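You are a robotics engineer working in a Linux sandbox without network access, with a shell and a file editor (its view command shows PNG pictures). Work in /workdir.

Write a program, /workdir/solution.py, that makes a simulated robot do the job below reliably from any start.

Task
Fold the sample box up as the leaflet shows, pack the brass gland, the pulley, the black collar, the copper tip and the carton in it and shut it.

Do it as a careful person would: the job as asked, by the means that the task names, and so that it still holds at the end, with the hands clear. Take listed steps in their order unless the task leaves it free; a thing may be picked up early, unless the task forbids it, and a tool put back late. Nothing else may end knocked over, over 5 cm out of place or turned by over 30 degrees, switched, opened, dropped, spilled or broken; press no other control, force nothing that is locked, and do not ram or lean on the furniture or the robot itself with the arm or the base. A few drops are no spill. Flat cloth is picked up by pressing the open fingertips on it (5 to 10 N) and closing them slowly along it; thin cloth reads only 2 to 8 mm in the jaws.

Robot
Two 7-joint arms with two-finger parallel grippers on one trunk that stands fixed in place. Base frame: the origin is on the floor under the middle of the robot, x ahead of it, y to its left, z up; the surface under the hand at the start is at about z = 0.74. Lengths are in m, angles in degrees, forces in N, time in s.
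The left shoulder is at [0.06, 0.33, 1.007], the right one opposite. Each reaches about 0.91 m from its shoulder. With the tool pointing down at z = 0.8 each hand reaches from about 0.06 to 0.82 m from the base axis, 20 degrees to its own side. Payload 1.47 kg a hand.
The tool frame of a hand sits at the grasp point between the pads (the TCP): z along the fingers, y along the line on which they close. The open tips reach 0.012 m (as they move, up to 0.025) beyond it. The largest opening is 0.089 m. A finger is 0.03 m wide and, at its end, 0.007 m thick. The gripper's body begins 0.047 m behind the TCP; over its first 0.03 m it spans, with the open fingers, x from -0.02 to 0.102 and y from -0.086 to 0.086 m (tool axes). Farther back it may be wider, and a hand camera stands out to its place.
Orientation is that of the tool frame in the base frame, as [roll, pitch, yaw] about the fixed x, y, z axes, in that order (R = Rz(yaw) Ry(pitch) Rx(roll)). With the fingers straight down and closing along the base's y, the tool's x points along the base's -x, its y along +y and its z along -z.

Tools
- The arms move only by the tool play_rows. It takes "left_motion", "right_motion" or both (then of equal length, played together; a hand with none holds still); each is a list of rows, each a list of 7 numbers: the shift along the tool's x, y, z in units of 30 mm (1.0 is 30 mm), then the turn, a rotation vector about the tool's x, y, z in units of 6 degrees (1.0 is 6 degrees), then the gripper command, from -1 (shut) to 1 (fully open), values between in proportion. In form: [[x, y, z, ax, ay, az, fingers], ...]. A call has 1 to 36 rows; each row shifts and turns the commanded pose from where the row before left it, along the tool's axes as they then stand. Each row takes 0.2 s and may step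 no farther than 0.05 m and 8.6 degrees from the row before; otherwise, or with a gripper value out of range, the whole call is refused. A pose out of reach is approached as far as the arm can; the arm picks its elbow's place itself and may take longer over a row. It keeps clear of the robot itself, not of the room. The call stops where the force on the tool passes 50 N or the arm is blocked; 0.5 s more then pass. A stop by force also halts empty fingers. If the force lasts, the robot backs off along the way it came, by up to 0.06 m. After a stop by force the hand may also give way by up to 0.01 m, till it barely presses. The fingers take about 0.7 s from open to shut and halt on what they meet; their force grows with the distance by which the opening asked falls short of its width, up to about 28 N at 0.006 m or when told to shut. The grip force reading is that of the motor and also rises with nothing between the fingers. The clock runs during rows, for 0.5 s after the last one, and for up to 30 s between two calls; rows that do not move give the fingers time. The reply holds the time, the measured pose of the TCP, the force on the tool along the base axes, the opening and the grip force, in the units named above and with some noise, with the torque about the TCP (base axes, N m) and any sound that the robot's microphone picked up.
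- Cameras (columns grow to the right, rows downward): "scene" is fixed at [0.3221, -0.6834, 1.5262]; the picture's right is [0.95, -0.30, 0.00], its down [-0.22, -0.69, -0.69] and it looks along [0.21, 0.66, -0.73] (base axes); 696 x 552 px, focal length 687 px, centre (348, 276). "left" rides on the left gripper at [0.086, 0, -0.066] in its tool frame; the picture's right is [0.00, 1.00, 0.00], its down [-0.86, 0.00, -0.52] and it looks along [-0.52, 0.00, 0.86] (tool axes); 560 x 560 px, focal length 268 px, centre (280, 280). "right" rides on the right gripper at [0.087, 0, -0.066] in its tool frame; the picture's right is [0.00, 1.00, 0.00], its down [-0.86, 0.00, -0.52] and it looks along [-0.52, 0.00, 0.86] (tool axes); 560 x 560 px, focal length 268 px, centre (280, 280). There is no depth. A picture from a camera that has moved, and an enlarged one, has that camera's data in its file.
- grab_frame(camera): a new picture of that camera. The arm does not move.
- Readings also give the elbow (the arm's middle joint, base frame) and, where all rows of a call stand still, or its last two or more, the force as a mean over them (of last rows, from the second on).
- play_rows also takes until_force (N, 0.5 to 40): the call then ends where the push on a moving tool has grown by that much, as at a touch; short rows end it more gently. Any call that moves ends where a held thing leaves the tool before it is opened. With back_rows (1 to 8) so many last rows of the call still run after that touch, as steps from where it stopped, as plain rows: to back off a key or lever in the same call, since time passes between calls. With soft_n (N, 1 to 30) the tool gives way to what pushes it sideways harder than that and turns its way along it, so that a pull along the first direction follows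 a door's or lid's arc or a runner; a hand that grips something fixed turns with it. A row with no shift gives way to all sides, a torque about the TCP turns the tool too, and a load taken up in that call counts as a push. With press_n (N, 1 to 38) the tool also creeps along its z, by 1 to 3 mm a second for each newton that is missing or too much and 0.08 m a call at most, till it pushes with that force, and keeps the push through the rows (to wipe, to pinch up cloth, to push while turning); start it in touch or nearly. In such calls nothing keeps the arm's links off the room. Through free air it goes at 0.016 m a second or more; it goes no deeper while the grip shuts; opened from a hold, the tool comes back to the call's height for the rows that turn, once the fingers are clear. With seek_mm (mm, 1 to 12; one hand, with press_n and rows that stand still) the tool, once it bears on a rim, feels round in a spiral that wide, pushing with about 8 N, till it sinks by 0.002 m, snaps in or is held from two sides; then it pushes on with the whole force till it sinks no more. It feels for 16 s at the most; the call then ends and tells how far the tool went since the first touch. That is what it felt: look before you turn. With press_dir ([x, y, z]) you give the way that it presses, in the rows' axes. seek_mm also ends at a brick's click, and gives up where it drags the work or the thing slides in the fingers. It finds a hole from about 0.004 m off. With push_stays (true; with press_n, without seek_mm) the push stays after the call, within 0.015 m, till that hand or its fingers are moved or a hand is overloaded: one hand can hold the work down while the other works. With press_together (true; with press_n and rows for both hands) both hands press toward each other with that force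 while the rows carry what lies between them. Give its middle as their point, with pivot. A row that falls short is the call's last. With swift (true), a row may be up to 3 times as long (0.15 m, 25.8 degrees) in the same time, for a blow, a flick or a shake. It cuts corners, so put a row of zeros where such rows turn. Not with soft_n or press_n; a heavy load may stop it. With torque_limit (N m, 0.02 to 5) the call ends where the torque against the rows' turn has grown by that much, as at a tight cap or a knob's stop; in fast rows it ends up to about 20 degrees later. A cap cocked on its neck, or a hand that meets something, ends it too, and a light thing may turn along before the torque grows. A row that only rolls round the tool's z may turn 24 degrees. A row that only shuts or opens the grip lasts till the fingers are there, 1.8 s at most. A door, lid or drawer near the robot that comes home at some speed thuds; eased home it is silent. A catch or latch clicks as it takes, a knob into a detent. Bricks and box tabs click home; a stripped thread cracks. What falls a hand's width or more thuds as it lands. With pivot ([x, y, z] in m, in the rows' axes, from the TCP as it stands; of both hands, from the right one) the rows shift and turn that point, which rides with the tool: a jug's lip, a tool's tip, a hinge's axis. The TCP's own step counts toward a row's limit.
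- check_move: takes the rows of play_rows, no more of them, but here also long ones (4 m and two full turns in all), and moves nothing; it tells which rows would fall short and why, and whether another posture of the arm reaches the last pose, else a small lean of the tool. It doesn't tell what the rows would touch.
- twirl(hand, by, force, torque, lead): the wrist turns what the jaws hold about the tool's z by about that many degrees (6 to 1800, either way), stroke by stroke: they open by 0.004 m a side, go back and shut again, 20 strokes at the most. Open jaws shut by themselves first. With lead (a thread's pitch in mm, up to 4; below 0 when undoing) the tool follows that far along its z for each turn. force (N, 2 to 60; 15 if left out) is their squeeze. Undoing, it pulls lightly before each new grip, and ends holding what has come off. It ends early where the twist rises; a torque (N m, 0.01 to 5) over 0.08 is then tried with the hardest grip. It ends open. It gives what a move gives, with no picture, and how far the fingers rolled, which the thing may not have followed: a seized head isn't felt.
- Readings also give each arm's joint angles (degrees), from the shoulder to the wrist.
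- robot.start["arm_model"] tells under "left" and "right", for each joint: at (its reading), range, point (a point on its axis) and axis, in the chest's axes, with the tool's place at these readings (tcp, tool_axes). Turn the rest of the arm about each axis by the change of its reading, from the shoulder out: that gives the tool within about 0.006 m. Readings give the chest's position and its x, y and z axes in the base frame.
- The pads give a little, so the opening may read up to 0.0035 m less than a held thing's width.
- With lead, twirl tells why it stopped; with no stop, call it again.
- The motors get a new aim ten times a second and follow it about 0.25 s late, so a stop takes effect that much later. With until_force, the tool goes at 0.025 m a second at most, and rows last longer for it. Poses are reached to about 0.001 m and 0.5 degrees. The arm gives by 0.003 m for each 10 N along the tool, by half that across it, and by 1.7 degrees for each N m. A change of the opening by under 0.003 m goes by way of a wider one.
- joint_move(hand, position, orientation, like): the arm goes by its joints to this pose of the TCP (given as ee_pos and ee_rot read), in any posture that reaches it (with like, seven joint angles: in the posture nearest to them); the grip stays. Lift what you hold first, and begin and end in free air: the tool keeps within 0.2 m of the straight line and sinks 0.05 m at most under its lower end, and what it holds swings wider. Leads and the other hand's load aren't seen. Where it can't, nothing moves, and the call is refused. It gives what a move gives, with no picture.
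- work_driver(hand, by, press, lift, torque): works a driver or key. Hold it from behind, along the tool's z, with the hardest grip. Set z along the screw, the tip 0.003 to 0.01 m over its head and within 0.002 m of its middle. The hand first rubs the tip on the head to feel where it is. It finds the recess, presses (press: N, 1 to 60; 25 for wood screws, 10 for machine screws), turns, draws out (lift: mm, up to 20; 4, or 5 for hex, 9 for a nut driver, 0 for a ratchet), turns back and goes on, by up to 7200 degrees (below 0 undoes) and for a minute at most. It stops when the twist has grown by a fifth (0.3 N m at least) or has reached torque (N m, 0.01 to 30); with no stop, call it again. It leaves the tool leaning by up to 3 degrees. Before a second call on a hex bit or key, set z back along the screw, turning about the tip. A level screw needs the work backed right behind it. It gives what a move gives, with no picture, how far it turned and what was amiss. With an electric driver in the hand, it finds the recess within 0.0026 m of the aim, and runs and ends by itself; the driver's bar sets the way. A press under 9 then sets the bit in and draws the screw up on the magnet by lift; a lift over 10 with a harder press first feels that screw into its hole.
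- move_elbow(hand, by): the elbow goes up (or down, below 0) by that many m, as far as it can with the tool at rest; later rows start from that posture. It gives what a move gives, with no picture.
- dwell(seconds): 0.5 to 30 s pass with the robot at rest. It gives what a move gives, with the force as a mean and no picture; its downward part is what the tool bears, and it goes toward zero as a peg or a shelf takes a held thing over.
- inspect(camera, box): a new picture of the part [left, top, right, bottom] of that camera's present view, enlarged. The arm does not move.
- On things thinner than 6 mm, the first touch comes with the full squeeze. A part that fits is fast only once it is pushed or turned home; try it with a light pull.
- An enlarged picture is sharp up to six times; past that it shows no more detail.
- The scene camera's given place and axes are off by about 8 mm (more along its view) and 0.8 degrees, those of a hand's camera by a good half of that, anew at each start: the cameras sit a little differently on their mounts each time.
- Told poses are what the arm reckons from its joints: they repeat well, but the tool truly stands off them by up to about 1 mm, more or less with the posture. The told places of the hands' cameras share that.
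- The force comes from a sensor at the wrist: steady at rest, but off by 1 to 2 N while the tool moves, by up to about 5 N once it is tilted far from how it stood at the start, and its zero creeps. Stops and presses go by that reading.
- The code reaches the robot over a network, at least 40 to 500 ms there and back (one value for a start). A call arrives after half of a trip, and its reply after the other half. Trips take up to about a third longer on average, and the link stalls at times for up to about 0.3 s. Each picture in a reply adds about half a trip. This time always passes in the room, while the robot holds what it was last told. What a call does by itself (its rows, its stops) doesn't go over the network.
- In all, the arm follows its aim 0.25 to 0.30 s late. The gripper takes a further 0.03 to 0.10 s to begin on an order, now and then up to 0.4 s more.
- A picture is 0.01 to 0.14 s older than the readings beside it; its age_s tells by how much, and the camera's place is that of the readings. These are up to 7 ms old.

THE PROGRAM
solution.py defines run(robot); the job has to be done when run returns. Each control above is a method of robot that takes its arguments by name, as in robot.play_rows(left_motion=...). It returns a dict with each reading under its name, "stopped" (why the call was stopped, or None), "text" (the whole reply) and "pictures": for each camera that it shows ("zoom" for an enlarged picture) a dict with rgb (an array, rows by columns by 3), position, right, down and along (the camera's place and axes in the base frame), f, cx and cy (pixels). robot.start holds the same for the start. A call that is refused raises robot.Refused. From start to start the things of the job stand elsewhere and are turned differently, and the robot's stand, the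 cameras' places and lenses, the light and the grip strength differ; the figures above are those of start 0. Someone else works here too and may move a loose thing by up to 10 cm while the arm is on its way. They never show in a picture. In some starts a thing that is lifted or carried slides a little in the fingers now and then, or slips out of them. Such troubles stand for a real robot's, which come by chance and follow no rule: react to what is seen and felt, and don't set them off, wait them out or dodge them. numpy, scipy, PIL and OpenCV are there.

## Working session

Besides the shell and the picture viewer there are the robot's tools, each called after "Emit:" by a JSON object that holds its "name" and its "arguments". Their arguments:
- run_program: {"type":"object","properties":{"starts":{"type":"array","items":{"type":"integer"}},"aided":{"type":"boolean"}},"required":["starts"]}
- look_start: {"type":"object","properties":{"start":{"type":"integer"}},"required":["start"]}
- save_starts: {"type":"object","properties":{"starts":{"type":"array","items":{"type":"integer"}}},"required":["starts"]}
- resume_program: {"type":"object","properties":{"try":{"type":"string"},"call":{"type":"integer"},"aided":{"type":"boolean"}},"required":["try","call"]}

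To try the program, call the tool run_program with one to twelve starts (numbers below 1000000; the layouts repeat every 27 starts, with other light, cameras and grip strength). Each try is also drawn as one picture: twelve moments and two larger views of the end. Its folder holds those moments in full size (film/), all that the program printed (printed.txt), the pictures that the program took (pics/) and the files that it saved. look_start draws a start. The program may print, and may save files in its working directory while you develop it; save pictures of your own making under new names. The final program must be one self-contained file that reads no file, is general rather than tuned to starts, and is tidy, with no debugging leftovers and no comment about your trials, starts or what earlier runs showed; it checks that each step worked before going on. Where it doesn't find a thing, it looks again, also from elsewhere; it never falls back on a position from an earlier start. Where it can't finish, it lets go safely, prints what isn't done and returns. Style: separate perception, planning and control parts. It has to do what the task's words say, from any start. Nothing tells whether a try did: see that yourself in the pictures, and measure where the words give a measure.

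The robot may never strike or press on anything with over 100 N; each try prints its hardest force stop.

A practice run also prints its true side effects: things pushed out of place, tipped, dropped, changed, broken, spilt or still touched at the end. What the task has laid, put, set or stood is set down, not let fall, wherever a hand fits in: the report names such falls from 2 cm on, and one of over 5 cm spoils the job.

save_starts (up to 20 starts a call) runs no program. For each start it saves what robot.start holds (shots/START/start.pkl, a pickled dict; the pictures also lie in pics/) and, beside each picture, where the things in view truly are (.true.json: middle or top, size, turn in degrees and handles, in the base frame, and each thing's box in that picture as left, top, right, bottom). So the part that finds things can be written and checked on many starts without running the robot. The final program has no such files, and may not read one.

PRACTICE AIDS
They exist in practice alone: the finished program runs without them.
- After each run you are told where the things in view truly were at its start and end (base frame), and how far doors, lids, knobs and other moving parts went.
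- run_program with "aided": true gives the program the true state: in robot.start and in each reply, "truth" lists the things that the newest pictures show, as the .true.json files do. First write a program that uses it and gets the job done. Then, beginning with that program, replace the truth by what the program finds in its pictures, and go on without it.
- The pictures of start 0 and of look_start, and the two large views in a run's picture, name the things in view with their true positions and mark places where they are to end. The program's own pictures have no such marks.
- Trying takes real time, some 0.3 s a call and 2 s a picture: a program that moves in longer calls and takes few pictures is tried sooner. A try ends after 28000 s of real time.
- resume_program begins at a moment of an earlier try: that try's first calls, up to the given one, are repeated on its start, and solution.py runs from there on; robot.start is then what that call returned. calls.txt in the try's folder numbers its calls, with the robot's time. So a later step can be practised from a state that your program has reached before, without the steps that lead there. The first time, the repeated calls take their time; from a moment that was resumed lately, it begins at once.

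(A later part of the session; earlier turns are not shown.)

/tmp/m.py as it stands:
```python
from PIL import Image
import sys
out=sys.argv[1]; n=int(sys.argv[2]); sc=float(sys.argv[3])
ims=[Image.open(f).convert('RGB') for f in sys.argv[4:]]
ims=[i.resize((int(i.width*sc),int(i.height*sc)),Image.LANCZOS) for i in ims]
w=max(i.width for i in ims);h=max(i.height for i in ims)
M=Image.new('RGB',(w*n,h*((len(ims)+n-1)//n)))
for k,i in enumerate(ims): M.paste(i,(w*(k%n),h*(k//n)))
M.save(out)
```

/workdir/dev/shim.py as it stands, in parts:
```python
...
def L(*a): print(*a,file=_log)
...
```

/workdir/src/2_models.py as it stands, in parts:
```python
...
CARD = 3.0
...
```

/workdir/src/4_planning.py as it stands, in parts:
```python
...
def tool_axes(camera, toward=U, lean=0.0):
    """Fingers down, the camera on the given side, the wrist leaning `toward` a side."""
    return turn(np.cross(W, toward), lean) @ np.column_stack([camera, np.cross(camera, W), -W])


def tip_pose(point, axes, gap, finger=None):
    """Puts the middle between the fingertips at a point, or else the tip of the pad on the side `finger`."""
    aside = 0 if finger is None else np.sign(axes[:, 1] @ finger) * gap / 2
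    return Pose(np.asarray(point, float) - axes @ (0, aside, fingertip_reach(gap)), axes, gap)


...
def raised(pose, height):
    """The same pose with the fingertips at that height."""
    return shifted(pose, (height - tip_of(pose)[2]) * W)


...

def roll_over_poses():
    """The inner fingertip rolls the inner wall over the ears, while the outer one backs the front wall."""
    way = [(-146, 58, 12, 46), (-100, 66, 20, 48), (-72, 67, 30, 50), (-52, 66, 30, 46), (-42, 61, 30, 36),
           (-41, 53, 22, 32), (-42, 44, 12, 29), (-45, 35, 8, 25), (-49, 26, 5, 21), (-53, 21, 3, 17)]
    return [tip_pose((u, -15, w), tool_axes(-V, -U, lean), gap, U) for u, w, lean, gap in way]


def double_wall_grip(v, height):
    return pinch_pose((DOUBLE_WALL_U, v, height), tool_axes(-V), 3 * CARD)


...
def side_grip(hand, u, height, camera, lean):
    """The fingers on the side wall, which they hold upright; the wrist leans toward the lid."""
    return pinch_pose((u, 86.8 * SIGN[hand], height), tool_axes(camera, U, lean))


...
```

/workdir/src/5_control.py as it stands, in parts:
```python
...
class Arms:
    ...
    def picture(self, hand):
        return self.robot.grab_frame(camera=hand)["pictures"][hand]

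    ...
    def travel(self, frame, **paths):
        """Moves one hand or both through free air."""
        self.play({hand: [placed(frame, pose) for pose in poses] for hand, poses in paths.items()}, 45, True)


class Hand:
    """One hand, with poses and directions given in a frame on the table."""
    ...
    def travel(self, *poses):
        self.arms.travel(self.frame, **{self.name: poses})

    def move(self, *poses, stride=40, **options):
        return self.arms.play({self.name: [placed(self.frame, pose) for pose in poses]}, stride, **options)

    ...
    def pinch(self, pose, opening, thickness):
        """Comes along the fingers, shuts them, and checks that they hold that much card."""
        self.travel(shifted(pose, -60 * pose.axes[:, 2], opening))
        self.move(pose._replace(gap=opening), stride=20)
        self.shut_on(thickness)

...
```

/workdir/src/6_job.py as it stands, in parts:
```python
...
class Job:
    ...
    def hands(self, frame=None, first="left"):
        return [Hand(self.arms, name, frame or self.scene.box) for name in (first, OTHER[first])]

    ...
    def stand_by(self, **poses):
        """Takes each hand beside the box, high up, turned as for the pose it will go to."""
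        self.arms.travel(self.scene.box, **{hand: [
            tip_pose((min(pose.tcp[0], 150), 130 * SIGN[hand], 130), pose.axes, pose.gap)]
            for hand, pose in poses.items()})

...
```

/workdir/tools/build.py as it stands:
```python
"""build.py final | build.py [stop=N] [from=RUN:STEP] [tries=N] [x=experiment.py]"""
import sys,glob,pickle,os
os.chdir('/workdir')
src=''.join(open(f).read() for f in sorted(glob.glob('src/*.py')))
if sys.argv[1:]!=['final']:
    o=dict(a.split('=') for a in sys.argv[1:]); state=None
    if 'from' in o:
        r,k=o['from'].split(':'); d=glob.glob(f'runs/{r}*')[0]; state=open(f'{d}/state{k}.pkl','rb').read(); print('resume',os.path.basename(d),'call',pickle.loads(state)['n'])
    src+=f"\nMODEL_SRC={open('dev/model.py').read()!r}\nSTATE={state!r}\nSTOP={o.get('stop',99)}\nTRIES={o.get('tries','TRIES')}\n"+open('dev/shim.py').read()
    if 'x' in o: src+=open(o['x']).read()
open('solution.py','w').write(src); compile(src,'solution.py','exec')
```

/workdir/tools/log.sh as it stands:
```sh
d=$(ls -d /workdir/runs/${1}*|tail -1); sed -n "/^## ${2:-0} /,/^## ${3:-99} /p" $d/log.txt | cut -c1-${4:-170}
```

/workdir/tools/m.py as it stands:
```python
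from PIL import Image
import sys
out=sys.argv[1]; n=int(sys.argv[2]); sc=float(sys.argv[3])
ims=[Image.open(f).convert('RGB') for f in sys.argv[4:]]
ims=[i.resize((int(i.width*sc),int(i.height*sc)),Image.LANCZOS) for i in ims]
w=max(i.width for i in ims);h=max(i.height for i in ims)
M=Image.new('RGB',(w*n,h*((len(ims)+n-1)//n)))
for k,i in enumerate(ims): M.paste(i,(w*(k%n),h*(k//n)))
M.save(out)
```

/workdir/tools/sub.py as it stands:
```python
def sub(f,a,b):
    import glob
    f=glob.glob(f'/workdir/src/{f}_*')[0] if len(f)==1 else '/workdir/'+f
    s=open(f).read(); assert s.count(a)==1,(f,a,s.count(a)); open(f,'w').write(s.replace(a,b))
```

Emit:
{"name": "resume_program", "arguments": {"try": "060_start2", "call": 185, "aided": true}}

```text
start 2: the program ran to its end; ended at 375 s after 21 calls; force stops 0; side effects: sample box front is still touched; sample box inner is still touched; sample box left side is still touched; picture: runs/062_start2/film.png
truly, at the start (base frame, m): sample box middle [0.517, 0.013, 0.741], turned -73.0 degrees; brass gland middle [0.287, 0.233, 0.753], turned -8.0 degrees; sample box inside top [0.518, 0.013, 0.743], turned -73.0 degrees; pulley middle [0.32, 0.313, 0.75], turned 102.0 degrees; black collar middle [0.419, 0.203, 0.749], turned -40.0 degrees; copper tip middle [0.546, -0.398, 0.755], turned -26.0 degrees; carton middle [0.326, -0.368, 0.751], turned 86.0 degrees; sample box right front ear middle [0.459, -0.119, 0.741], turned to -0.0 degrees (shut 90.0, open 0.0); sample box left side middle [0.484, 0.117, 0.741], turned to 0.0 degrees (shut 90.0, open 0.0); sample box left front ear middle [0.394, 0.089, 0.741], turned to -0.0 degrees (shut 90.0, open 0.0); sample box right side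 middle [0.549, -0.092, 0.741], turned to 0.0 degrees (shut 90.0, open 0.0); sample box inner wall middle [0.38, -0.029, 0.741], turned to 0.0 degrees (shut 90.0, open 0.0); sample box wall top middle [0.404, -0.022, 0.741], turned to -0.0 degrees (shut 90.0, open 0.0); sample box front wall middle [0.429, -0.014, 0.741], turned to -0.0 degrees (shut 90.0, open 0.0); sample box left back ear middle [0.572, 0.144, 0.741], turned to 0.0 degrees (shut 90.0, open 0.0); sample box right back ear middle [0.636, -0.065, 0.741], turned to 0.0 degrees (shut 90.0, open 0.0)
truly, at the end (base frame, m): sample box middle [0.446, 0.056, 0.741], turned -87.0 degrees; brass gland middle [0.282, 0.406, 0.753], turned -8.0 degrees; sample box inside top [0.448, 0.056, 0.743], turned -87.0 degrees; pulley middle [0.32, 0.313, 0.75], turned 102.0 degrees; black collar middle [0.421, 0.296, 0.749], turned -36.0 degrees; copper tip middle [0.546, -0.398, 0.755], turned -26.0 degrees; carton middle [0.326, -0.368, 0.751], turned 86.0 degrees; sample box wall top middle [0.379, 0.053, 0.79], turned to 21.1 degrees (shut 90.0, open 0.0); sample box inner wall middle [0.391, 0.054, 0.774], turned to 127.8 degrees (shut 90.0, open 0.0); sample box front wall middle [0.377, 0.053, 0.764], turned to 90.5 degrees (shut 90.0, open 0.0); sample box left side middle [0.442, 0.143, 0.764], turned to 89.5 degrees (shut 90.0, open 0.0); sample box left back ear middle [0.508, 0.12, 0.764], turned to 93.3 degrees (shut 90.0, open 0.0); sample box right front ear middle [0.383, -0.006, 0.766], turned to 89.9 degrees (shut 90.0, open 0.0); sample box left front ear middle [0.378, 0.111, 0.764], turned to 90.6 degrees (shut 90.0, open 0.0); sample box right side middle [0.45, -0.032, 0.764], turned to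 86.4 degrees (shut 90.0, open 0.0); sample box back wall middle [0.538, 0.06, 0.741], turned to -0.0 degrees (shut 90.0, open 0.0)
truly, parts that move: sample box right front ear turns from 90 (shut) to 0 (open) degrees: -0 at the start, -0 to 102.3 on the way, 89.9 at the end; sample box left side turns from 90 (shut) to 0 (open) degrees: 0 at the start, 0 to 89.7 on the way, 89.5 at the end; sample box left front ear turns from 90 (shut) to 0 (open) degrees: -0 at the start, -0 to 123.5 on the way, 90.6 at the end; sample box right side turns from 90 (shut) to 0 (open) degrees: 0 at the start, 0 to 86.4 on the way, 86.4 at the end; sample box inner wall turns from 90 (shut) to 0 (open) degrees: 0 at the start, 0 to 127.8 on the way, 127.8 at the end; sample box wall top turns from 90 (shut) to 0 (open) degrees: -0 at the start, -0 to 21.1 on the way, 21.1 at the end; sample box front wall turns from 90 (shut) to 0 (open) degrees: -0 at the start, -0 to 91.8 on the way, 90.5 at the end; sample box left back ear turns from 90 (shut) to 0 (open) degrees: 0 at the start, 0 to 93.4 on the way, 93.3 at the end
```

```bash
cd /workdir && tail -n +6 runs/062*/log.txt | cut -c1-150; python3 tools/m.py /tmp/m.png 4 0.5 runs/062*/s?.png
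```

```text
191 355s R(-168,-15,53)g46.1    box(-0,-1;-0.2)  
192 358s R(-122,-14,57)g45.5   iw=41 wt=10 fw=54 box(1,-1;0.0)  
193 360s R(-93,-15,54)g48.8 F(-1,0,1)   wt=12 iw=46 fw=73 rs=72 box(2,-1;0.5)  
196 363s R(-72,-14,54)g45.5 F(-1,1,1)   fw=89 box(2,-1;0.5)  
197 365s R(-57,-15,53)g36.4 F(-2,0,4)   wt=15 iw=54 fw=91 rfe=99 rs=74 box(2,-1;0.5)  
199 366s R(-53,-14,51)g33.7 F(-1,-2,11)   iw=64 rfe=101 lfe=102 rs=76 box(2,-1;0.5)  
201 369s R(-53,-14,47)g33.7 F(-0,-2,13)   wt=17 iw=76 lfe=109 rs=79 box(2,-1;0.5)  
203 370s R(-53,-14,46)g32.0 F(-3,-7,26)   wt=15 iw=82 lfe=124 box(2,-1;0.5)  
204 372s R(-54,-14,43)g30.4 F(-7,-11,38)   wt=13 iw=96 lfe=110 rs=84 box(2,-1;0.7)  
205 373s R(-59,-14,29)g20.0 F(-2,-0,0) LEFT-TOOL  wt=20 iw=127 rfe=90 lfe=91 rs=86 box(1,-1;0.4)  
206 374s R(-59,-13,27)g20.0 F(-3,-2,10)    box(1,-1;0.4)  
```

View /tmp/m.png

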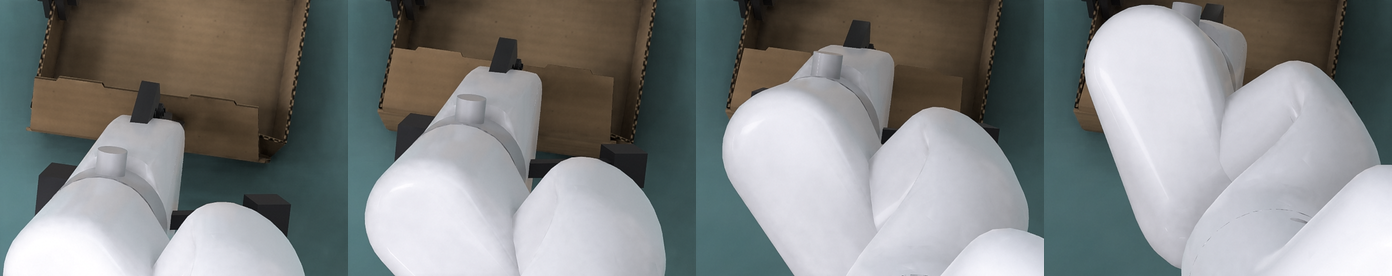

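```bash
cd /workdir && cat > dev/x3.py <<'E'
def experiment(job):
    from PIL import Image
    holder, hand = job.hands()
    holding, way, folds = side_grip(holder.name, 25, 22, U, 15), roll_over_poses(), job.scene.folds
    job.stand_by(left=holding, right=way[0])
    hand.travel(raised(way[0], 110))
    holder.pinch(holding, 46, CARD)
    hand.travel(way[0])
    for k,p in enumerate(way[1:8]):
        hand.move(p,stride=4)
        if k in (3,4,6):
            Image.fromarray(job.arms.robot.inspect(camera='right',box=[170,230,390,450])['pictures']['zoom']['rgb']).save(f's{k}.png')
    Image.fromarray(job.arms.picture('left')['rgb']).save('s9.png')
    L({n:(t['size'],t.get('pivot')) for n,t in job.arms.robot.T.items() if 'wall' in n})
E
python3 tools/build.py from=060_start2:7 x=dev/x3.py
```

```text
resume 060_start2 call 185
```

Emit:
{"name": "resume_program", "arguments": {"try": "060_start2", "call": 185, "aided": true}}

```text
start 2: the program crashed; ended at 369 s after 17 calls; force stops 0; side effects: sample box front is still touched; sample box inner is still touched; sample box left side is still touched; picture: runs/063_start2/film.png
truly, at the start (base frame, m): sample box middle [0.517, 0.013, 0.741], turned -73.0 degrees; brass gland middle [0.287, 0.233, 0.753], turned -8.0 degrees; sample box inside top [0.518, 0.013, 0.743], turned -73.0 degrees; pulley middle [0.32, 0.313, 0.75], turned 102.0 degrees; black collar middle [0.419, 0.203, 0.749], turned -40.0 degrees; copper tip middle [0.546, -0.398, 0.755], turned -26.0 degrees; carton middle [0.326, -0.368, 0.751], turned 86.0 degrees; sample box right front ear middle [0.459, -0.119, 0.741], turned to -0.0 degrees (shut 90.0, open 0.0); sample box left side middle [0.484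, 0.117, 0.741], turned to 0.0 degrees (shut 90.0, open 0.0); sample box left front ear middle [0.394, 0.089, 0.741], turned to -0.0 degrees (shut 90.0, open 0.0); sample box right side middle [0.549, -0.092, 0.741], turned to 0.0 degrees (shut 90.0, open 0.0); sample box inner wall middle [0.38, -0.029, 0.741], turned to 0.0 degrees (shut 90.0, open 0.0); sample box wall top middle [0.404, -0.022, 0.741], turned to -0.0 degrees (shut 90.0, open 0.0); sample box front wall middle [0.429, -0.014, 0.741], turned to -0.0 degrees (shut 90.0, open 0.0); sample box left back ear middle [0.572, 0.144, 0.741], turned to 0.0 degrees (shut 90.0, open 0.0); sample box right back ear middle [0.636, -0.065, 0.741], turned to 0.0 degrees (shut 90.0, open 0.0)
truly, at the end (base frame, m): sample box middle [0.447, 0.057, 0.741], turned -87.0 degrees; brass gland middle [0.282, 0.406, 0.753], turned -8.0 degrees; sample box inside top [0.448, 0.057, 0.743], turned -87.0 degrees; pulley middle [0.32, 0.313, 0.75], turned 102.0 degrees; black collar middle [0.421, 0.296, 0.749], turned -36.0 degrees; copper tip middle [0.546, -0.398, 0.755], turned -26.0 degrees; carton middle [0.326, -0.368, 0.751], turned 86.0 degrees; sample box wall top middle [0.38, 0.053, 0.79], turned to 17.6 degrees (shut 90.0, open 0.0); sample box inner wall middle [0.402, 0.054, 0.787], turned to 87.5 degrees (shut 90.0, open 0.0); sample box left side middle [0.442, 0.143, 0.764], turned to 89.6 degrees (shut 90.0, open 0.0); sample box left back ear middle [0.508, 0.121, 0.764], turned to 93.3 degrees (shut 90.0, open 0.0); sample box front wall middle [0.378, 0.053, 0.764], turned to 91.6 degrees (shut 90.0, open 0.0); sample box right front ear middle [0.39, -0.008, 0.767], turned to 102.2 degrees (shut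 90.0, open 0.0); sample box left front ear middle [0.391, 0.115, 0.764], turned to 117.3 degrees (shut 90.0, open 0.0); sample box right side middle [0.451, -0.032, 0.764], turned to 83.2 degrees (shut 90.0, open 0.0); sample box back wall middle [0.538, 0.061, 0.741], turned to 0.0 degrees (shut 90.0, open 0.0)
truly, parts that move: sample box right front ear turns from 90 (shut) to 0 (open) degrees: -0 at the start, -0 to 103.3 on the way, 102.2 at the end; sample box left side turns from 90 (shut) to 0 (open) degrees: 0 at the start, 0 to 89.9 on the way, 89.6 at the end; sample box left front ear turns from 90 (shut) to 0 (open) degrees: -0 at the start, -0 to 125.7 on the way, 117.3 at the end; sample box right side turns from 90 (shut) to 0 (open) degrees: 0 at the start, 0 to 83.2 on the way, 83.2 at the end; sample box inner wall turns from 90 (shut) to 0 (open) degrees: 0 at the start, 0 to 87.5 on the way, 87.5 at the end; sample box wall top turns from 90 (shut) to 0 (open) degrees: -0 at the start, -0 to 17.7 on the way, 17.6 at the end; sample box front wall turns from 90 (shut) to 0 (open) degrees: -0 at the start, -0 to 91.8 on the way, 91.6 at the end; sample box left back ear turns from 90 (shut) to 0 (open) degrees: 0 at the start, 0 to 93.4 on the way, 93.3 at the end
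Traceback (most recent call last):
  File "solution.py", line 1761, in run
    if 'experiment' in globals(): return experiment(job)
                                         ~~~~~~~~~~^^^^^
  File "solution.py", line 1792, in experiment
    L({n:(t['size'],t.get('pivot')) for n,t in job.arms.robot.T.items() if 'wall' in n})
          ~^^^^^^^^
KeyError: 'size'
```

```bash
cd /workdir && tail -n 6 runs/063*/log.txt | cut -c1-600; python3 tools/m.py /tmp/m.png 2 0.8 runs/063*/s?.png
```

```text
193 360s R(-94,-15,55)g48.8 F(-1,1,1)   wt=11 iw=46 fw=72 rs=72 box(2,-1;0.7)  
194 362s R(-73,-15,55)g45.5 F(-1,1,2)   fw=88 box(2,-1;0.7)  
195 363s R(-58,-15,53)g36.4 F(-2,0,3)   wt=15 iw=53 fw=91 rfe=99 rs=74 box(2,-1;0.6)  
197 365s R(-55,-15,51)g34.0 F(-2,-2,9)   iw=63 rfe=101 lfe=104 rs=76 box(2,0;0.7)  
199 367s R(-53,-14,47)g33.7 F(1,-1,10)   wt=18 iw=75 lfe=101 rs=79 box(2,0;0.7)  
200 368s R(-53,-14,47)g29.2 F(-3,-8,28)   iw=79 rfe=103 lfe=126 box(2,0;0.7)  
```

View /tmp/m.png

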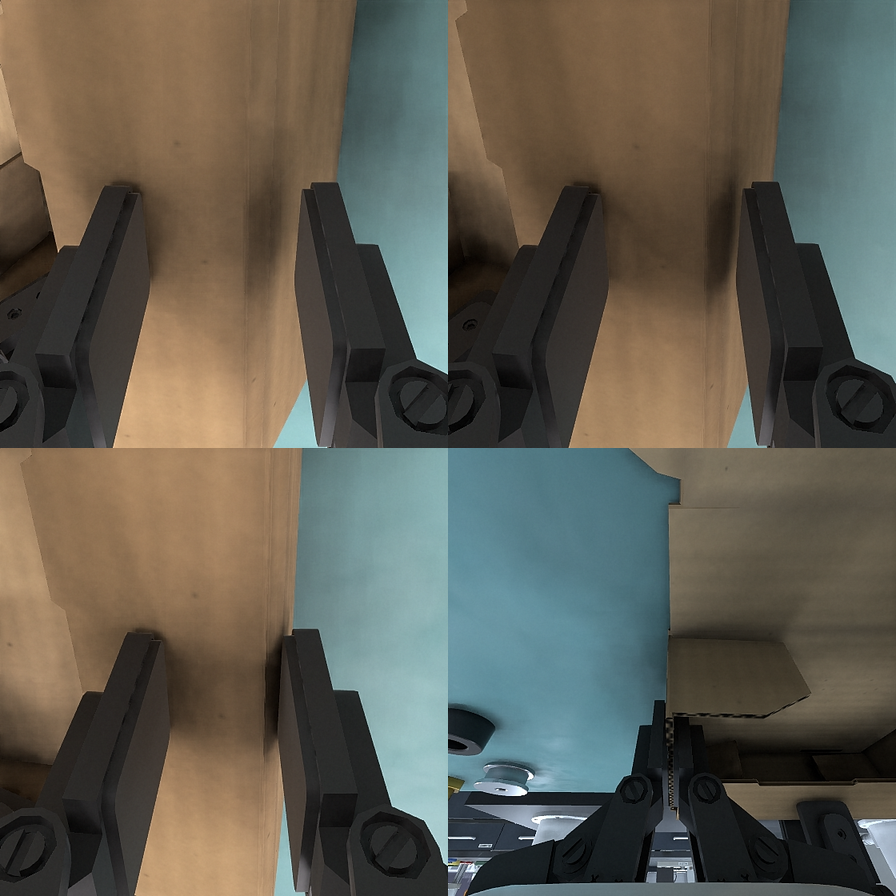

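```bash
cd /workdir && python3 - <<'E'
s=open('src/4_planning.py').read()
a=s.index('def roll_over_poses'); b=s.index('def double_wall_grip')
s=s[:a]+'''def roll_over_poses():
    """The inner fingertip rolls the inner wall over the ears. The front wall is let back meanwhile, so that the
    ears can go down and draw the sides upright; then the outer finger brings it up again."""
    way = [(-146, 58, 12, 46), (-100, 67, 20, 46), (-74, 68, 28, 46), (-52, 68, 30, 46), (-40, 62, 26, 46),
           (-47, 56, 20, 46), (-58, 52, 18, 42), (-61, 46, 18, 38), (-61, 40, 18, 38), (-57, 34, 18, 34),
           (-48, 32, 14, 29), (-50, 27, 10, 22), (-56, 21, 3, 15)]
    return [tip_pose((u, -15, w), tool_axes(-V, -U, lean), gap, U) for u, w, lean, gap in way]


'''+s[b:]
open('src/4_planning.py','w').write(s)
E
cat > dev/x3.py <<'E'
_mv=Hand.move
def _move(self,*poses,**k):
    if k.get('stride')==2.5:
        for p in poses: _mv(self,p,**k)
    else: return _mv(self,*poses,**k)
Hand.move=_move
E
python3 tools/build.py from=060_start2:7 tries=1 stop=9 x=dev/x3.py
```

```text
resume 060_start2 call 185
```

Emit:
{"name": "resume_program", "arguments": {"try": "060_start2", "call": 185, "aided": true}}

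```text
start 2: the program ran to its end; ended at 425 s after 43 calls; force stops 0; side effects: none; picture: runs/064_start2/film.png
truly, at the start (base frame, m): sample box middle [0.517, 0.013, 0.741], turned -73.0 degrees; brass gland middle [0.287, 0.233, 0.753], turned -8.0 degrees; sample box inside top [0.518, 0.013, 0.743], turned -73.0 degrees; pulley middle [0.32, 0.313, 0.75], turned 102.0 degrees; black collar middle [0.419, 0.203, 0.749], turned -40.0 degrees; copper tip middle [0.546, -0.398, 0.755], turned -26.0 degrees; carton middle [0.326, -0.368, 0.751], turned 86.0 degrees; sample box right front ear middle [0.459, -0.119, 0.741], turned to -0.0 degrees (shut 90.0, open 0.0); sample box left side middle [0.484, 0.117, 0.741], turned to 0.0 degrees (shut 90.0, open 0.0); sample box left front ear middle [0.394, 0.089, 0.741], turned to -0.0 degrees (shut 90.0, open 0.0); sample box right side middle [0.549, -0.092, 0.741], turned to 0.0 degrees (shut 90.0, open 0.0); sample box inner wall middle [0.38, -0.029, 0.741], turned to 0.0 degrees (shut 90.0, open 0.0); sample box wall top middle [0.404, -0.022, 0.741], turned to -0.0 degrees (shut 90.0, open 0.0); sample box front wall middle [0.429, -0.014, 0.741], turned to -0.0 degrees (shut 90.0, open 0.0); sample box left back ear middle [0.572, 0.144, 0.741], turned to 0.0 degrees (shut 90.0, open 0.0); sample box right back ear middle [0.636, -0.065, 0.741], turned to 0.0 degrees (shut 90.0, open 0.0)
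truly, at the end (base frame, m): sample box middle [0.37, 0.061, 0.742], turned -90.0 degrees; brass gland middle [0.282, 0.406, 0.753], turned -8.0 degrees; sample box inside top [0.371, 0.061, 0.743], turned -90.0 degrees; pulley middle [0.32, 0.313, 0.75], turned 102.0 degrees; black collar middle [0.421, 0.296, 0.749], turned -36.0 degrees; copper tip middle [0.546, -0.398, 0.755], turned -26.0 degrees; carton middle [0.326, -0.368, 0.751], turned 86.0 degrees; sample box left back ear middle [0.434, 0.122, 0.764], turned to 93.2 degrees (shut 90.0, open 0.0); sample box right back ear middle [0.434, -0.001, 0.764], turned to 93.5 degrees (shut 90.0, open 0.0); sample box right lid wing middle [0.55, -0.039, 0.742], turned to 0.2 degrees (shut 90.0, open 0.0); sample box left lid wing middle [0.551, 0.159, 0.742], turned to 0.0 degrees (shut 90.0, open 0.0); sample box left side middle [0.37, 0.148, 0.764], turned to 88.9 degrees (shut 90.0, open 0.0); sample box right side middle [0.369, -0.026, 0.764], turned to 88.9 degrees (shut 90.0, open 0.0); sample box back wall middle [0.462, 0.06, 0.742], turned to -0.0 degrees (shut 90.0, open 0.0); sample box lid middle [0.548, 0.06, 0.742], turned to 0.0 degrees (shut 90.0, open 0.0); sample box left front ear middle [0.304, 0.119, 0.765], turned to 89.6 degrees (shut 90.0, open 0.0)
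truly, parts that move: sample box right front ear turns from 90 (shut) to 0 (open) degrees: -0 at the start, -0 to 98.6 on the way, 89.6 at the end; sample box left side turns from 90 (shut) to 0 (open) degrees: 0 at the start, 0 to 90.7 on the way, 88.9 at the end; sample box left front ear turns from 90 (shut) to 0 (open) degrees: -0 at the start, -0 to 93.9 on the way, 89.6 at the end; sample box right side turns from 90 (shut) to 0 (open) degrees: 0 at the start, 0 to 90 on the way, 88.9 at the end; sample box inner wall turns from 90 (shut) to 0 (open) degrees: 0 at the start, 0 to 134.4 on the way, 96.4 at the end; sample box wall top turns from 90 (shut) to 0 (open) degrees: -0 at the start, -0 to 86 on the way, 82.6 at the end; sample box front wall turns from 90 (shut) to 0 (open) degrees: -0 at the start, -0 to 90.7 on the way, 89.4 at the end; sample box left back ear turns from 90 (shut) to 0 (open) degrees: 0 at the start, 0 to 93.4 on the way, 93.2 at the end
reached 9
```

```bash
cd /workdir && sh tools/log.sh 064 7 99 170 | sed -n '7,60p'
```

```text
191 354s R(-168,-15,53)g46.1    box(-0,0;-0.2)  
192 359s R(-60,-14,53)g46.4 F(-1,0,2)   wt=14 iw=54 fw=91 rfe=99 rs=74 box(2,-1;0.6)  
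193 361s R(-67,-14,51)g47.2 F(1,-1,6)   iw=64 fw=89 rfe=97 box(1,-1;0.4)  
194 363s R(-73,-14,50)g43.9 F(3,-1,9)   wt=16 iw=74 fw=80 rfe=87 rs=77 box(1,-1;0.4)  
195 365s R(-72,-14,48)g41.2 F(5,-2,14)   iw=81 box(1,-1;0.1)  
196 366s R(-71,-14,42)g41.2 F(5,-2,15)   iw=93 rs=82 box(1,-1;0.1)  
197 369s R(-70,-13,33)g35.6 F(2,1,6)   iw=116 fw=86 rfe=89 lfe=92 rs=87 box(-1,-1;-0.4)  
198 370s R(-61,-15,29)g31.1 F(1,1,3)   iw=118 box(-0,0;-0.2)  
199 372s R(-60,-15,26)g22.9 F(-0,-0,4)   iw=129 fw=89 lfe=90 box(-0,0;-0.2)  
200 373s R(-61,-14,24)g17.6 F(-0,-2,8)   wt=21 iw=134 rs=89 box(-0,0;-0.1)  
201 374s R(-62,-15,23)g16.0 F(0,-3,12)   wt=27 fw=91 box(-0,0;-0.1)  
202 376s R(-63,-14,23)g15.1 F(0,-2,12)   wt=31 iw=131 box(-0,0;-0.1)  
203 377s L(25,87,22)g30.1   wt=36 box(-0,0;-0.1)  
204 378s L(40,87,80)g30.1   wt=41 iw=128 rbe=94 box(-0,0;-0.1)  
205 381s L(-62,59,60)g0.0   wt=50 iw=125 box(1,0;-0.1)  
206 383s L(-64,61,52)g0.0 F(2,-1,34)  P30 wt=60 iw=120 box(1,0;-0.1 tilt1)  
207 385s R(-65,-14,18)g11.2   wt=71 iw=106 box(-0,0;-0.1)  
208 386s R(-66,-14,18)g9.2 F(-2,-0,-0)   wt=73 ls=88 box(1,0;-0.1 tilt1)  
209 388s R(-66,-15,18)g10.1   wt=86 iw=95 box(1,1;0.6 tilt1)  heard: click, click 
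210 389s L(-61,60,62)g0.0   fw=89 box(1,1;0.1)  
211 390s L(-61,60,85)g0.0    box(1,1;-0.1)  
212 392s R(-65,-14,27)g75.6   wt=84 box(1,1;-0.1)  
213 393s R(-65,-15,87)g75.6    box(1,1;-0.1)  
214 395s L(-60,116,134)g0.0 R(-64,-131,134)g75.6    box(1,1;-0.1)  
215 401s L(31,150,127)g87.7 R(30,-149,126)g85.7    box(1,1;-0.1)  
   FIT True n510 a0.99 [445.5  57.2   2.3] {}  box(0,1;-0.1)
## 8 pull the box nearer (resume at call 217)
218 404s L(-1,299,127)g87.7    box(0,1;0.0)  
219 409s R(-66,-0,81)g41.9    box(0,1;-0.1)  
220 411s R(-65,0,21)g41.9    box(0,1;-0.1)  
221 412s R(-65,-0,20)g9.5    box(0,1;-0.1)  
222 414s R(-66,0,21)g9.5    box(0,1;0.0)  
223 415s R(-66,0,22)g39.6    box(0,1;-0.2)  
224 417s R(-66,-1,81)g39.6    box(0,1;-0.2)  
225 419s L(63,297,134)g87.7 R(-66,-130,135)g39.6    box(0,1;-0.1)  
226 424s L(110,150,127)g87.7 R(110,-150,127)g85.7    box(0,1;-0.2)  
   FIT True n285 a0.97 [369.8  60.   -0.2] {}  box(0,1;0.1)
## 9 end (resume at call 228)
PRINT reached 9
```

```bash
cd /workdir && python3 - <<'E'
exec(open('/workdir/tools/sub.py').read())
sub('4','''(-40, 62, 26, 46),
           (-47, 56, 20, 46), (-58, 52, 18, 42), (-61, 46, 18, 38), (-61, 40, 18, 38), (-57, 34, 18, 34),''','''(-38, 62, 26, 46),
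           (-44, 56, 20, 46), (-53, 52, 18, 46), (-56, 46, 18, 42), (-57, 40, 18, 38), (-55, 34, 18, 34),''')
E
python3 tools/build.py
cat > tools/sum.sh <<'E'
# sum.sh RUN : one short report a start
for d in /workdir/runs/${1}*; do echo "== $(basename $d)"; awk '/^## /{s=$2} /PRINT|CLEAR|FIT False|SPOT.*False|limit at|thud|Traceback/{print "  [" s "] " substr($0,1,170)}' $d/log.txt | head -${2:-12}; done
E
```

```text
(no output)
```

Emit:
{"name": "run_program", "arguments": {"starts": [0,4,5,6], "aided": true}}

```text
start 0: the program ran to its end; ended at 527 s after 265 calls; force stops 0; side effects: none; picture: runs/065_start0/film.png
truly, at the start (base frame, m): sample box middle [0.448, 0.136, 0.741], turned -84.0 degrees; brass gland middle [0.527, 0.443, 0.753], turned -139.0 degrees; sample box inside top [0.449, 0.137, 0.743], turned -84.0 degrees; pulley middle [0.398, 0.519, 0.75], turned -86.0 degrees; black collar middle [0.461, 0.326, 0.749], turned 138.0 degrees; copper tip middle [0.464, -0.158, 0.755], turned -115.0 degrees; carton middle [0.54, -0.308, 0.751], turned -103.0 degrees; sample box right front ear middle [0.366, 0.018, 0.741], turned to -0.0 degrees (shut 90.0, open 0.0); sample box right side middle [0.46, 0.028, 0.741], turned to 0.0 degrees (shut 90.0, open 0.0); sample box front wall middle [0.356, 0.126, 0.741], turned to -0.0 degrees (shut 90.0, open 0.0); sample box wall top middle [0.331, 0.124, 0.741], turned to -0.0 degrees (shut 90.0, open 0.0); sample box inner wall middle [0.305, 0.121, 0.741], turned to -0.0 degrees (shut 90.0, open 0.0); sample box right back ear middle [0.55, 0.038, 0.741], turned to 0.0 degrees (shut 90.0, open 0.0); sample box left side middle [0.436, 0.245, 0.741], turned to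 0.0 degrees (shut 90.0, open 0.0); sample box left back ear middle [0.526, 0.255, 0.741], turned to 0.0 degrees (shut 90.0, open 0.0); sample box back wall middle [0.539, 0.146, 0.741], turned to -0.0 degrees (shut 90.0, open 0.0)
truly, at the end (base frame, m): sample box middle [0.46, 0.186, 0.742], turned -89.0 degrees; brass gland middle [0.527, 0.443, 0.753], turned -139.0 degrees; sample box inside top [0.462, 0.186, 0.743], turned -89.0 degrees; pulley middle [0.398, 0.519, 0.75], turned -86.0 degrees; black collar middle [0.354, 0.427, 0.749], turned 137.0 degrees; copper tip middle [0.464, -0.158, 0.755], turned -115.0 degrees; carton middle [0.54, -0.308, 0.751], turned -103.0 degrees; sample box left front ear middle [0.395, 0.249, 0.77], turned to 93.3 degrees (shut 90.0, open 0.0); sample box inner wall middle [0.383, 0.185, 0.793], turned to 74.0 degrees (shut 90.0, open 0.0); sample box left side middle [0.459, 0.278, 0.764], turned to 76.3 degrees (shut 90.0, open 0.0); sample box front wall middle [0.377, 0.185, 0.759], turned to 52.0 degrees (shut 90.0, open 0.0); sample box left back ear middle [0.523, 0.254, 0.769], turned to 93.6 degrees (shut 90.0, open 0.0); sample box right side middle [0.462, 0.094, 0.763], turned to 75.8 degrees (shut 90.0, open 0.0); sample box back wall middle [0.552, 0.187, 0.742], turned to -0.0 degrees (shut 90.0, open 0.0); sample box right back ear middle [0.526, 0.12, 0.769], turned to 93.3 degrees (shut 90.0, open 0.0); sample box left lid wing middle [0.64, 0.288, 0.742], turned to 0.1 degrees (shut 90.0, open 0.0)
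truly, parts that move: sample box right front ear turns from 90 (shut) to 0 (open) degrees: -0 at the start, -21.5 to 172 on the way, 87.8 at the end; sample box right side turns from 90 (shut) to 0 (open) degrees: 0 at the start, 0 to 144.6 on the way, 75.8 at the end; sample box front wall turns from 90 (shut) to 0 (open) degrees: -0 at the start, -0.2 to 90.7 on the way, 52 at the end; sample box wall top turns from 90 (shut) to 0 (open) degrees: -0 at the start, -0 to 83.9 on the way, 29.6 at the end; sample box inner wall turns from 90 (shut) to 0 (open) degrees: -0 at the start, -0 to 132.5 on the way, 74 at the end; sample box right back ear turns from 90 (shut) to 0 (open) degrees: 0 at the start, -21.4 to 172 on the way, 93.3 at the end; sample box left side turns from 90 (shut) to 0 (open) degrees: 0 at the start, -0.1 to 145.3 on the way, 76.3 at the end; sample box left back ear turns from 90 (shut) to 0 (open) degrees: 0 at the start, -23.3 to 172 on the way, 93.6 at the end
lock the front wall: the tabs do not click into their slots
lock the front wall: the inner wall has not come down
lock the front wall: the inner wall has not come down
lock the front wall: the inner wall has not come down
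FAILED at 7 lock the front wall

start 4: the program ran to its end; ended at 753 s after 428 calls; force stops 0; side effects: none; picture: runs/065_start4/film.png
truly, at the start (base frame, m): sample box middle [0.53, -0.056, 0.741], turned -99.0 degrees; brass gland middle [0.538, 0.11, 0.753], turned -124.0 degrees; sample box inside top [0.532, -0.056, 0.743], turned -99.0 degrees; pulley middle [0.399, 0.075, 0.75], turned -109.0 degrees; black collar middle [0.574, 0.18, 0.749], turned -24.0 degrees; copper tip middle [0.633, -0.357, 0.755], turned -161.0 degrees; carton middle [0.491, -0.388, 0.751], turned 17.0 degrees; sample box left front ear middle [0.454, 0.066, 0.741], turned to -0.0 degrees (shut 90.0, open 0.0); sample box left side middle [0.547, 0.052, 0.741], turned to 0.0 degrees (shut 90.0, open 0.0); sample box front wall middle [0.44, -0.042, 0.741], turned to -0.0 degrees (shut 90.0, open 0.0); sample box wall top middle [0.414, -0.038, 0.741], turned to -0.0 degrees (shut 90.0, open 0.0); sample box inner wall middle [0.389, -0.034, 0.741], turned to 0.0 degrees (shut 90.0, open 0.0); sample box right side middle [0.513, -0.164, 0.741], turned to 0.0 degrees (shut 90.0, open 0.0); sample box right back ear middle [0.604, -0.178, 0.741], turned to 0.0 degrees (shut 90.0, open 0.0); sample box right front ear middle [0.42, -0.149, 0.741], turned to -0.0 degrees (shut 90.0, open 0.0); sample box left back ear middle [0.637, 0.037, 0.741], turned to 0.0 degrees (shut 90.0, open 0.0)
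truly, at the end (base frame, m): sample box left side middle [0.402, 0.096, 0.764], turned to 89.7 degrees (shut 90.0, open 0.0); sample box left lid wing middle [0.407, 0.092, 0.766], turned to 88.6 degrees (shut 90.0, open 0.0); sample box right side middle [0.403, -0.077, 0.764], turned to 90.1 degrees (shut 90.0, open 0.0); sample box wall top middle [0.336, 0.009, 0.787], turned to 81.8 degrees (shut 90.0, open 0.0); sample box inner wall middle [0.34, 0.009, 0.765], turned to 97.2 degrees (shut 90.0, open 0.0); sample box lid middle [0.409, 0.009, 0.783], turned to 95.5 degrees (shut 90.0, open 0.0); sample box front wall middle [0.333, 0.009, 0.764], turned to 89.4 degrees (shut 90.0, open 0.0); sample box lid flap middle [0.345, 0.009, 0.762], turned to 84.1 degrees (shut 90.0, open 0.0); sample box back wall middle [0.473, 0.009, 0.764], turned to 87.4 degrees (shut 90.0, open 0.0)
truly, parts that move: sample box left front ear turns from 90 (shut) to 0 (open) degrees: -0 at the start, -24.2 to 172 on the way, 89.6 at the end; sample box left side turns from 90 (shut) to 0 (open) degrees: 0 at the start, -0.1 to 145.7 on the way, 89.7 at the end; sample box front wall turns from 90 (shut) to 0 (open) degrees: -0 at the start, -0.1 to 90.7 on the way, 89.4 at the end; sample box wall top turns from 90 (shut) to 0 (open) degrees: -0 at the start, -0 to 87.6 on the way, 81.8 at the end; sample box inner wall turns from 90 (shut) to 0 (open) degrees: 0 at the start, 0 to 133.5 on the way, 97.2 at the end; sample box right side turns from 90 (shut) to 0 (open) degrees: 0 at the start, -0.1 to 145.6 on the way, 90.1 at the end; sample box right back ear turns from 90 (shut) to 0 (open) degrees: 0 at the start, -23.9 to 172 on the way, 89.4 at the end; sample box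 right front ear turns from 90 (shut) to 0 (open) degrees: -0 at the start, -24 to 172 on the way, 89.6 at the end
reached 20

start 5: the program crashed; ended at 801 s after 460 calls; force stops 1, the hardest at 50 N; side effects: none; picture: runs/065_start5/film.png
truly, at the start (base frame, m): sample box middle [0.537, 0.089, 0.741], turned -72.0 degrees; brass gland middle [0.499, 0.387, 0.753], turned -128.0 degrees; sample box inside top [0.538, 0.09, 0.743], turned -72.0 degrees; pulley middle [0.597, 0.345, 0.75], turned 88.0 degrees; black collar middle [0.52, 0.469, 0.749], turned -164.0 degrees; copper tip middle [0.587, -0.172, 0.755], turned 105.0 degrees; carton middle [0.523, -0.134, 0.751], turned -107.0 degrees; sample box right front ear middle [0.481, -0.044, 0.741], turned to -0.0 degrees (shut 90.0, open 0.0); sample box right side middle [0.57, -0.014, 0.741], turned to 0.0 degrees (shut 90.0, open 0.0); sample box wall top middle [0.425, 0.053, 0.741], turned to -0.0 degrees (shut 90.0, open 0.0); sample box inner wall middle [0.401, 0.045, 0.741], turned to 0.0 degrees (shut 90.0, open 0.0); sample box front wall middle [0.449, 0.061, 0.741], turned to -0.0 degrees (shut 90.0, open 0.0); sample box left front ear middle [0.413, 0.164, 0.741], turned to -0.0 degrees (shut 90.0, open 0.0); sample box left side middle [0.503, 0.193, 0.741], turned to 0.0 degrees (shut 90.0, open 0.0); sample box right back ear middle [0.657, 0.014, 0.741], turned to 0.0 degrees (shut 90.0, open 0.0); sample box left back ear middle [0.589, 0.221, 0.741], turned to 0.0 degrees (shut 90.0, open 0.0)
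truly, at the end (base frame, m): sample box inside top [0.374, 0.087, 0.743], turned -90.0 degrees; sample box right lid wing middle [0.377, 0.005, 0.767], turned to 89.0 degrees (shut 90.0, open 0.0); sample box left lid wing middle [0.378, 0.169, 0.767], turned to 88.9 degrees (shut 90.0, open 0.0); sample box right side middle [0.372, 0.0, 0.764], turned to 89.6 degrees (shut 90.0, open 0.0); sample box left side middle [0.373, 0.173, 0.764], turned to 89.6 degrees (shut 90.0, open 0.0); sample box lid middle [0.379, 0.087, 0.784], turned to 95.0 degrees (shut 90.0, open 0.0); sample box wall top middle [0.306, 0.087, 0.787], turned to 83.4 degrees (shut 90.0, open 0.0); sample box lid flap middle [0.315, 0.087, 0.763], turned to 84.4 degrees (shut 90.0, open 0.0); sample box inner wall middle [0.31, 0.087, 0.765], turned to 95.7 degrees (shut 90.0, open 0.0); sample box front wall middle [0.303, 0.087, 0.764], turned to 89.4 degrees (shut 90.0, open 0.0); sample box back wall middle [0.442, 0.086, 0.764], turned to 87.3 degrees (shut 90.0, open 0.0)
truly, parts that move: sample box right front ear turns from 90 (shut) to 0 (open) degrees: -0 at the start, -23.5 to 172 on the way, 89.6 at the end; sample box right side turns from 90 (shut) to 0 (open) degrees: 0 at the start, -0.1 to 145.4 on the way, 89.6 at the end; sample box wall top turns from 90 (shut) to 0 (open) degrees: -0 at the start, -0 to 85.8 on the way, 83.4 at the end; sample box inner wall turns from 90 (shut) to 0 (open) degrees: 0 at the start, 0 to 131.3 on the way, 95.7 at the end; sample box front wall turns from 90 (shut) to 0 (open) degrees: -0 at the start, -0.2 to 90.7 on the way, 89.4 at the end; sample box left front ear turns from 90 (shut) to 0 (open) degrees: -0 at the start, -23.9 to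 172 on the way, 89.6 at the end; sample box left side turns from 90 (shut) to 0 (open) degrees: 0 at the start, -0.1 to 145.6 on the way, 89.6 at the end; sample box right back ear turns from 90 (shut) to 0 (open) degrees: 0 at the start, -23.4 to 172 on the way, 89.4 at the end
make room to fold: stopped in row 6 (right hand): the force on the tool passed its limit at 50 N (the readings are from after the stop); the commanded pose is now the measured one
pack the pulley: the pulley left the fingers
pack the pulley: the pulley left the fingers
pack the black collar: the black collar is not seen in the box
shut the lid: the left hand does not reach a pose
while taking the hands clear: the right hand does not reach a pose
shut the lid: the left hand does not reach a pose
while taking the hands clear: the right hand does not reach a pose
shut the lid: the left hand does not reach a pose
while taking the hands clear: the right hand does not reach a pose
Traceback (most recent call last):
  File "solution.py", line 1767, in run
    try: ok=job.carry_out(*steps[k])
            ~~~~~~~~~~~~~^^^^^^^^^^^
  File "solution.py", line 1294, in carry_out
    step()
    ~~~~^^
  File "solution.py", line 1629, in shut_lid
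    self.stand_by(left=way[0], right=holding)
                       ~~~^^^
IndexError: list index out of range

start 6: the program ran to its end; ended at 541 s after 293 calls; force stops 0; side effects: none; picture: runs/065_start6/film.png
truly, at the start (base frame, m): sample box middle [0.576, 0.095, 0.741], turned -116.0 degrees; brass gland middle [0.592, 0.48, 0.753], turned 116.0 degrees; sample box inside top [0.577, 0.094, 0.743], turned -116.0 degrees; pulley middle [0.667, 0.413, 0.75], turned 156.0 degrees; black collar middle [0.51, 0.449, 0.749], turned 164.0 degrees; copper tip middle [0.617, -0.111, 0.755], turned 107.0 degrees; carton middle [0.53, -0.196, 0.751], turned -13.0 degrees; sample box right side middle [0.528, -0.004, 0.741], turned to 0.0 degrees (shut 90.0, open 0.0); sample box right front ear middle [0.443, 0.037, 0.741], turned to -0.0 degrees (shut 90.0, open 0.0); sample box right back ear middle [0.611, -0.043, 0.741], turned to 0.0 degrees (shut 90.0, open 0.0); sample box front wall middle [0.493, 0.135, 0.741], turned to -0.0 degrees (shut 90.0, open 0.0); sample box wall top middle [0.47, 0.146, 0.741], turned to -0.0 degrees (shut 90.0, open 0.0); sample box left front ear middle [0.538, 0.234, 0.741], turned to -0.0 degrees (shut 90.0, open 0.0); sample box inner wall middle [0.447, 0.157, 0.741], turned to 0.0 degrees (shut 90.0, open 0.0); sample box back wall middle [0.658, 0.055, 0.741], turned to -0.0 degrees (shut 90.0, open 0.0); sample box right lid wing middle [0.696, -0.073, 0.741], turned to 0.0 degrees (shut 90.0, open 0.0)
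truly, at the end (base frame, m): sample box middle [0.559, 0.071, 0.742], turned -90.0 degrees; brass gland middle [0.592, 0.48, 0.753], turned 116.0 degrees; sample box inside top [0.561, 0.071, 0.743], turned -90.0 degrees; pulley middle [0.667, 0.413, 0.75], turned 156.0 degrees; black collar middle [0.51, 0.449, 0.749], turned 164.0 degrees; copper tip middle [0.642, -0.18, 0.755], turned 107.0 degrees; carton middle [0.53, -0.196, 0.751], turned -13.0 degrees; sample box left front ear middle [0.495, 0.136, 0.771], turned to 92.7 degrees (shut 90.0, open 0.0); sample box wall top middle [0.462, 0.072, 0.78], turned to 29.2 degrees (shut 90.0, open 0.0); sample box inner wall middle [0.481, 0.072, 0.794], turned to 71.9 degrees (shut 90.0, open 0.0); sample box left side middle [0.56, 0.163, 0.763], turned to 75.3 degrees (shut 90.0, open 0.0); sample box front wall middle [0.476, 0.072, 0.759], turned to 51.9 degrees (shut 90.0, open 0.0); sample box left back ear middle [0.624, 0.138, 0.77], turned to 92.7 degrees (shut 90.0, open 0.0); sample box right side middle [0.559, -0.021, 0.763], turned to 74.7 degrees (shut 90.0, open 0.0)
truly, parts that move: sample box right side turns from 90 (shut) to 0 (open) degrees: 0 at the start, -0.1 to 145.4 on the way, 74.7 at the end; sample box right front ear turns from 90 (shut) to 0 (open) degrees: -0 at the start, -23.4 to 172 on the way, 93 at the end; sample box right back ear turns from 90 (shut) to 0 (open) degrees: 0 at the start, -23.4 to 172 on the way, 92.3 at the end; sample box front wall turns from 90 (shut) to 0 (open) degrees: -0 at the start, -0.2 to 90.7 on the way, 51.9 at the end; sample box wall top turns from 90 (shut) to 0 (open) degrees: -0 at the start, -0 to 84.7 on the way, 29.2 at the end; sample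 box left front ear turns from 90 (shut) to 0 (open) degrees: -0 at the start, -22.7 to 172 on the way, 92.7 at the end; sample box inner wall turns from 90 (shut) to 0 (open) degrees: 0 at the start, 0 to 130.8 on the way, 71.9 at the end; sample box back wall turns from 90 (shut) to 0 (open) degrees: -0 at the start, -0.5 to 0.3 on the way, -0.1 at the end
lock the front wall: the tabs do not click into their slots
lock the front wall: the inner wall has not come down
lock the front wall: the inner wall has not come down
lock the front wall: the inner wall has not come down
FAILED at 7 lock the front wall
```

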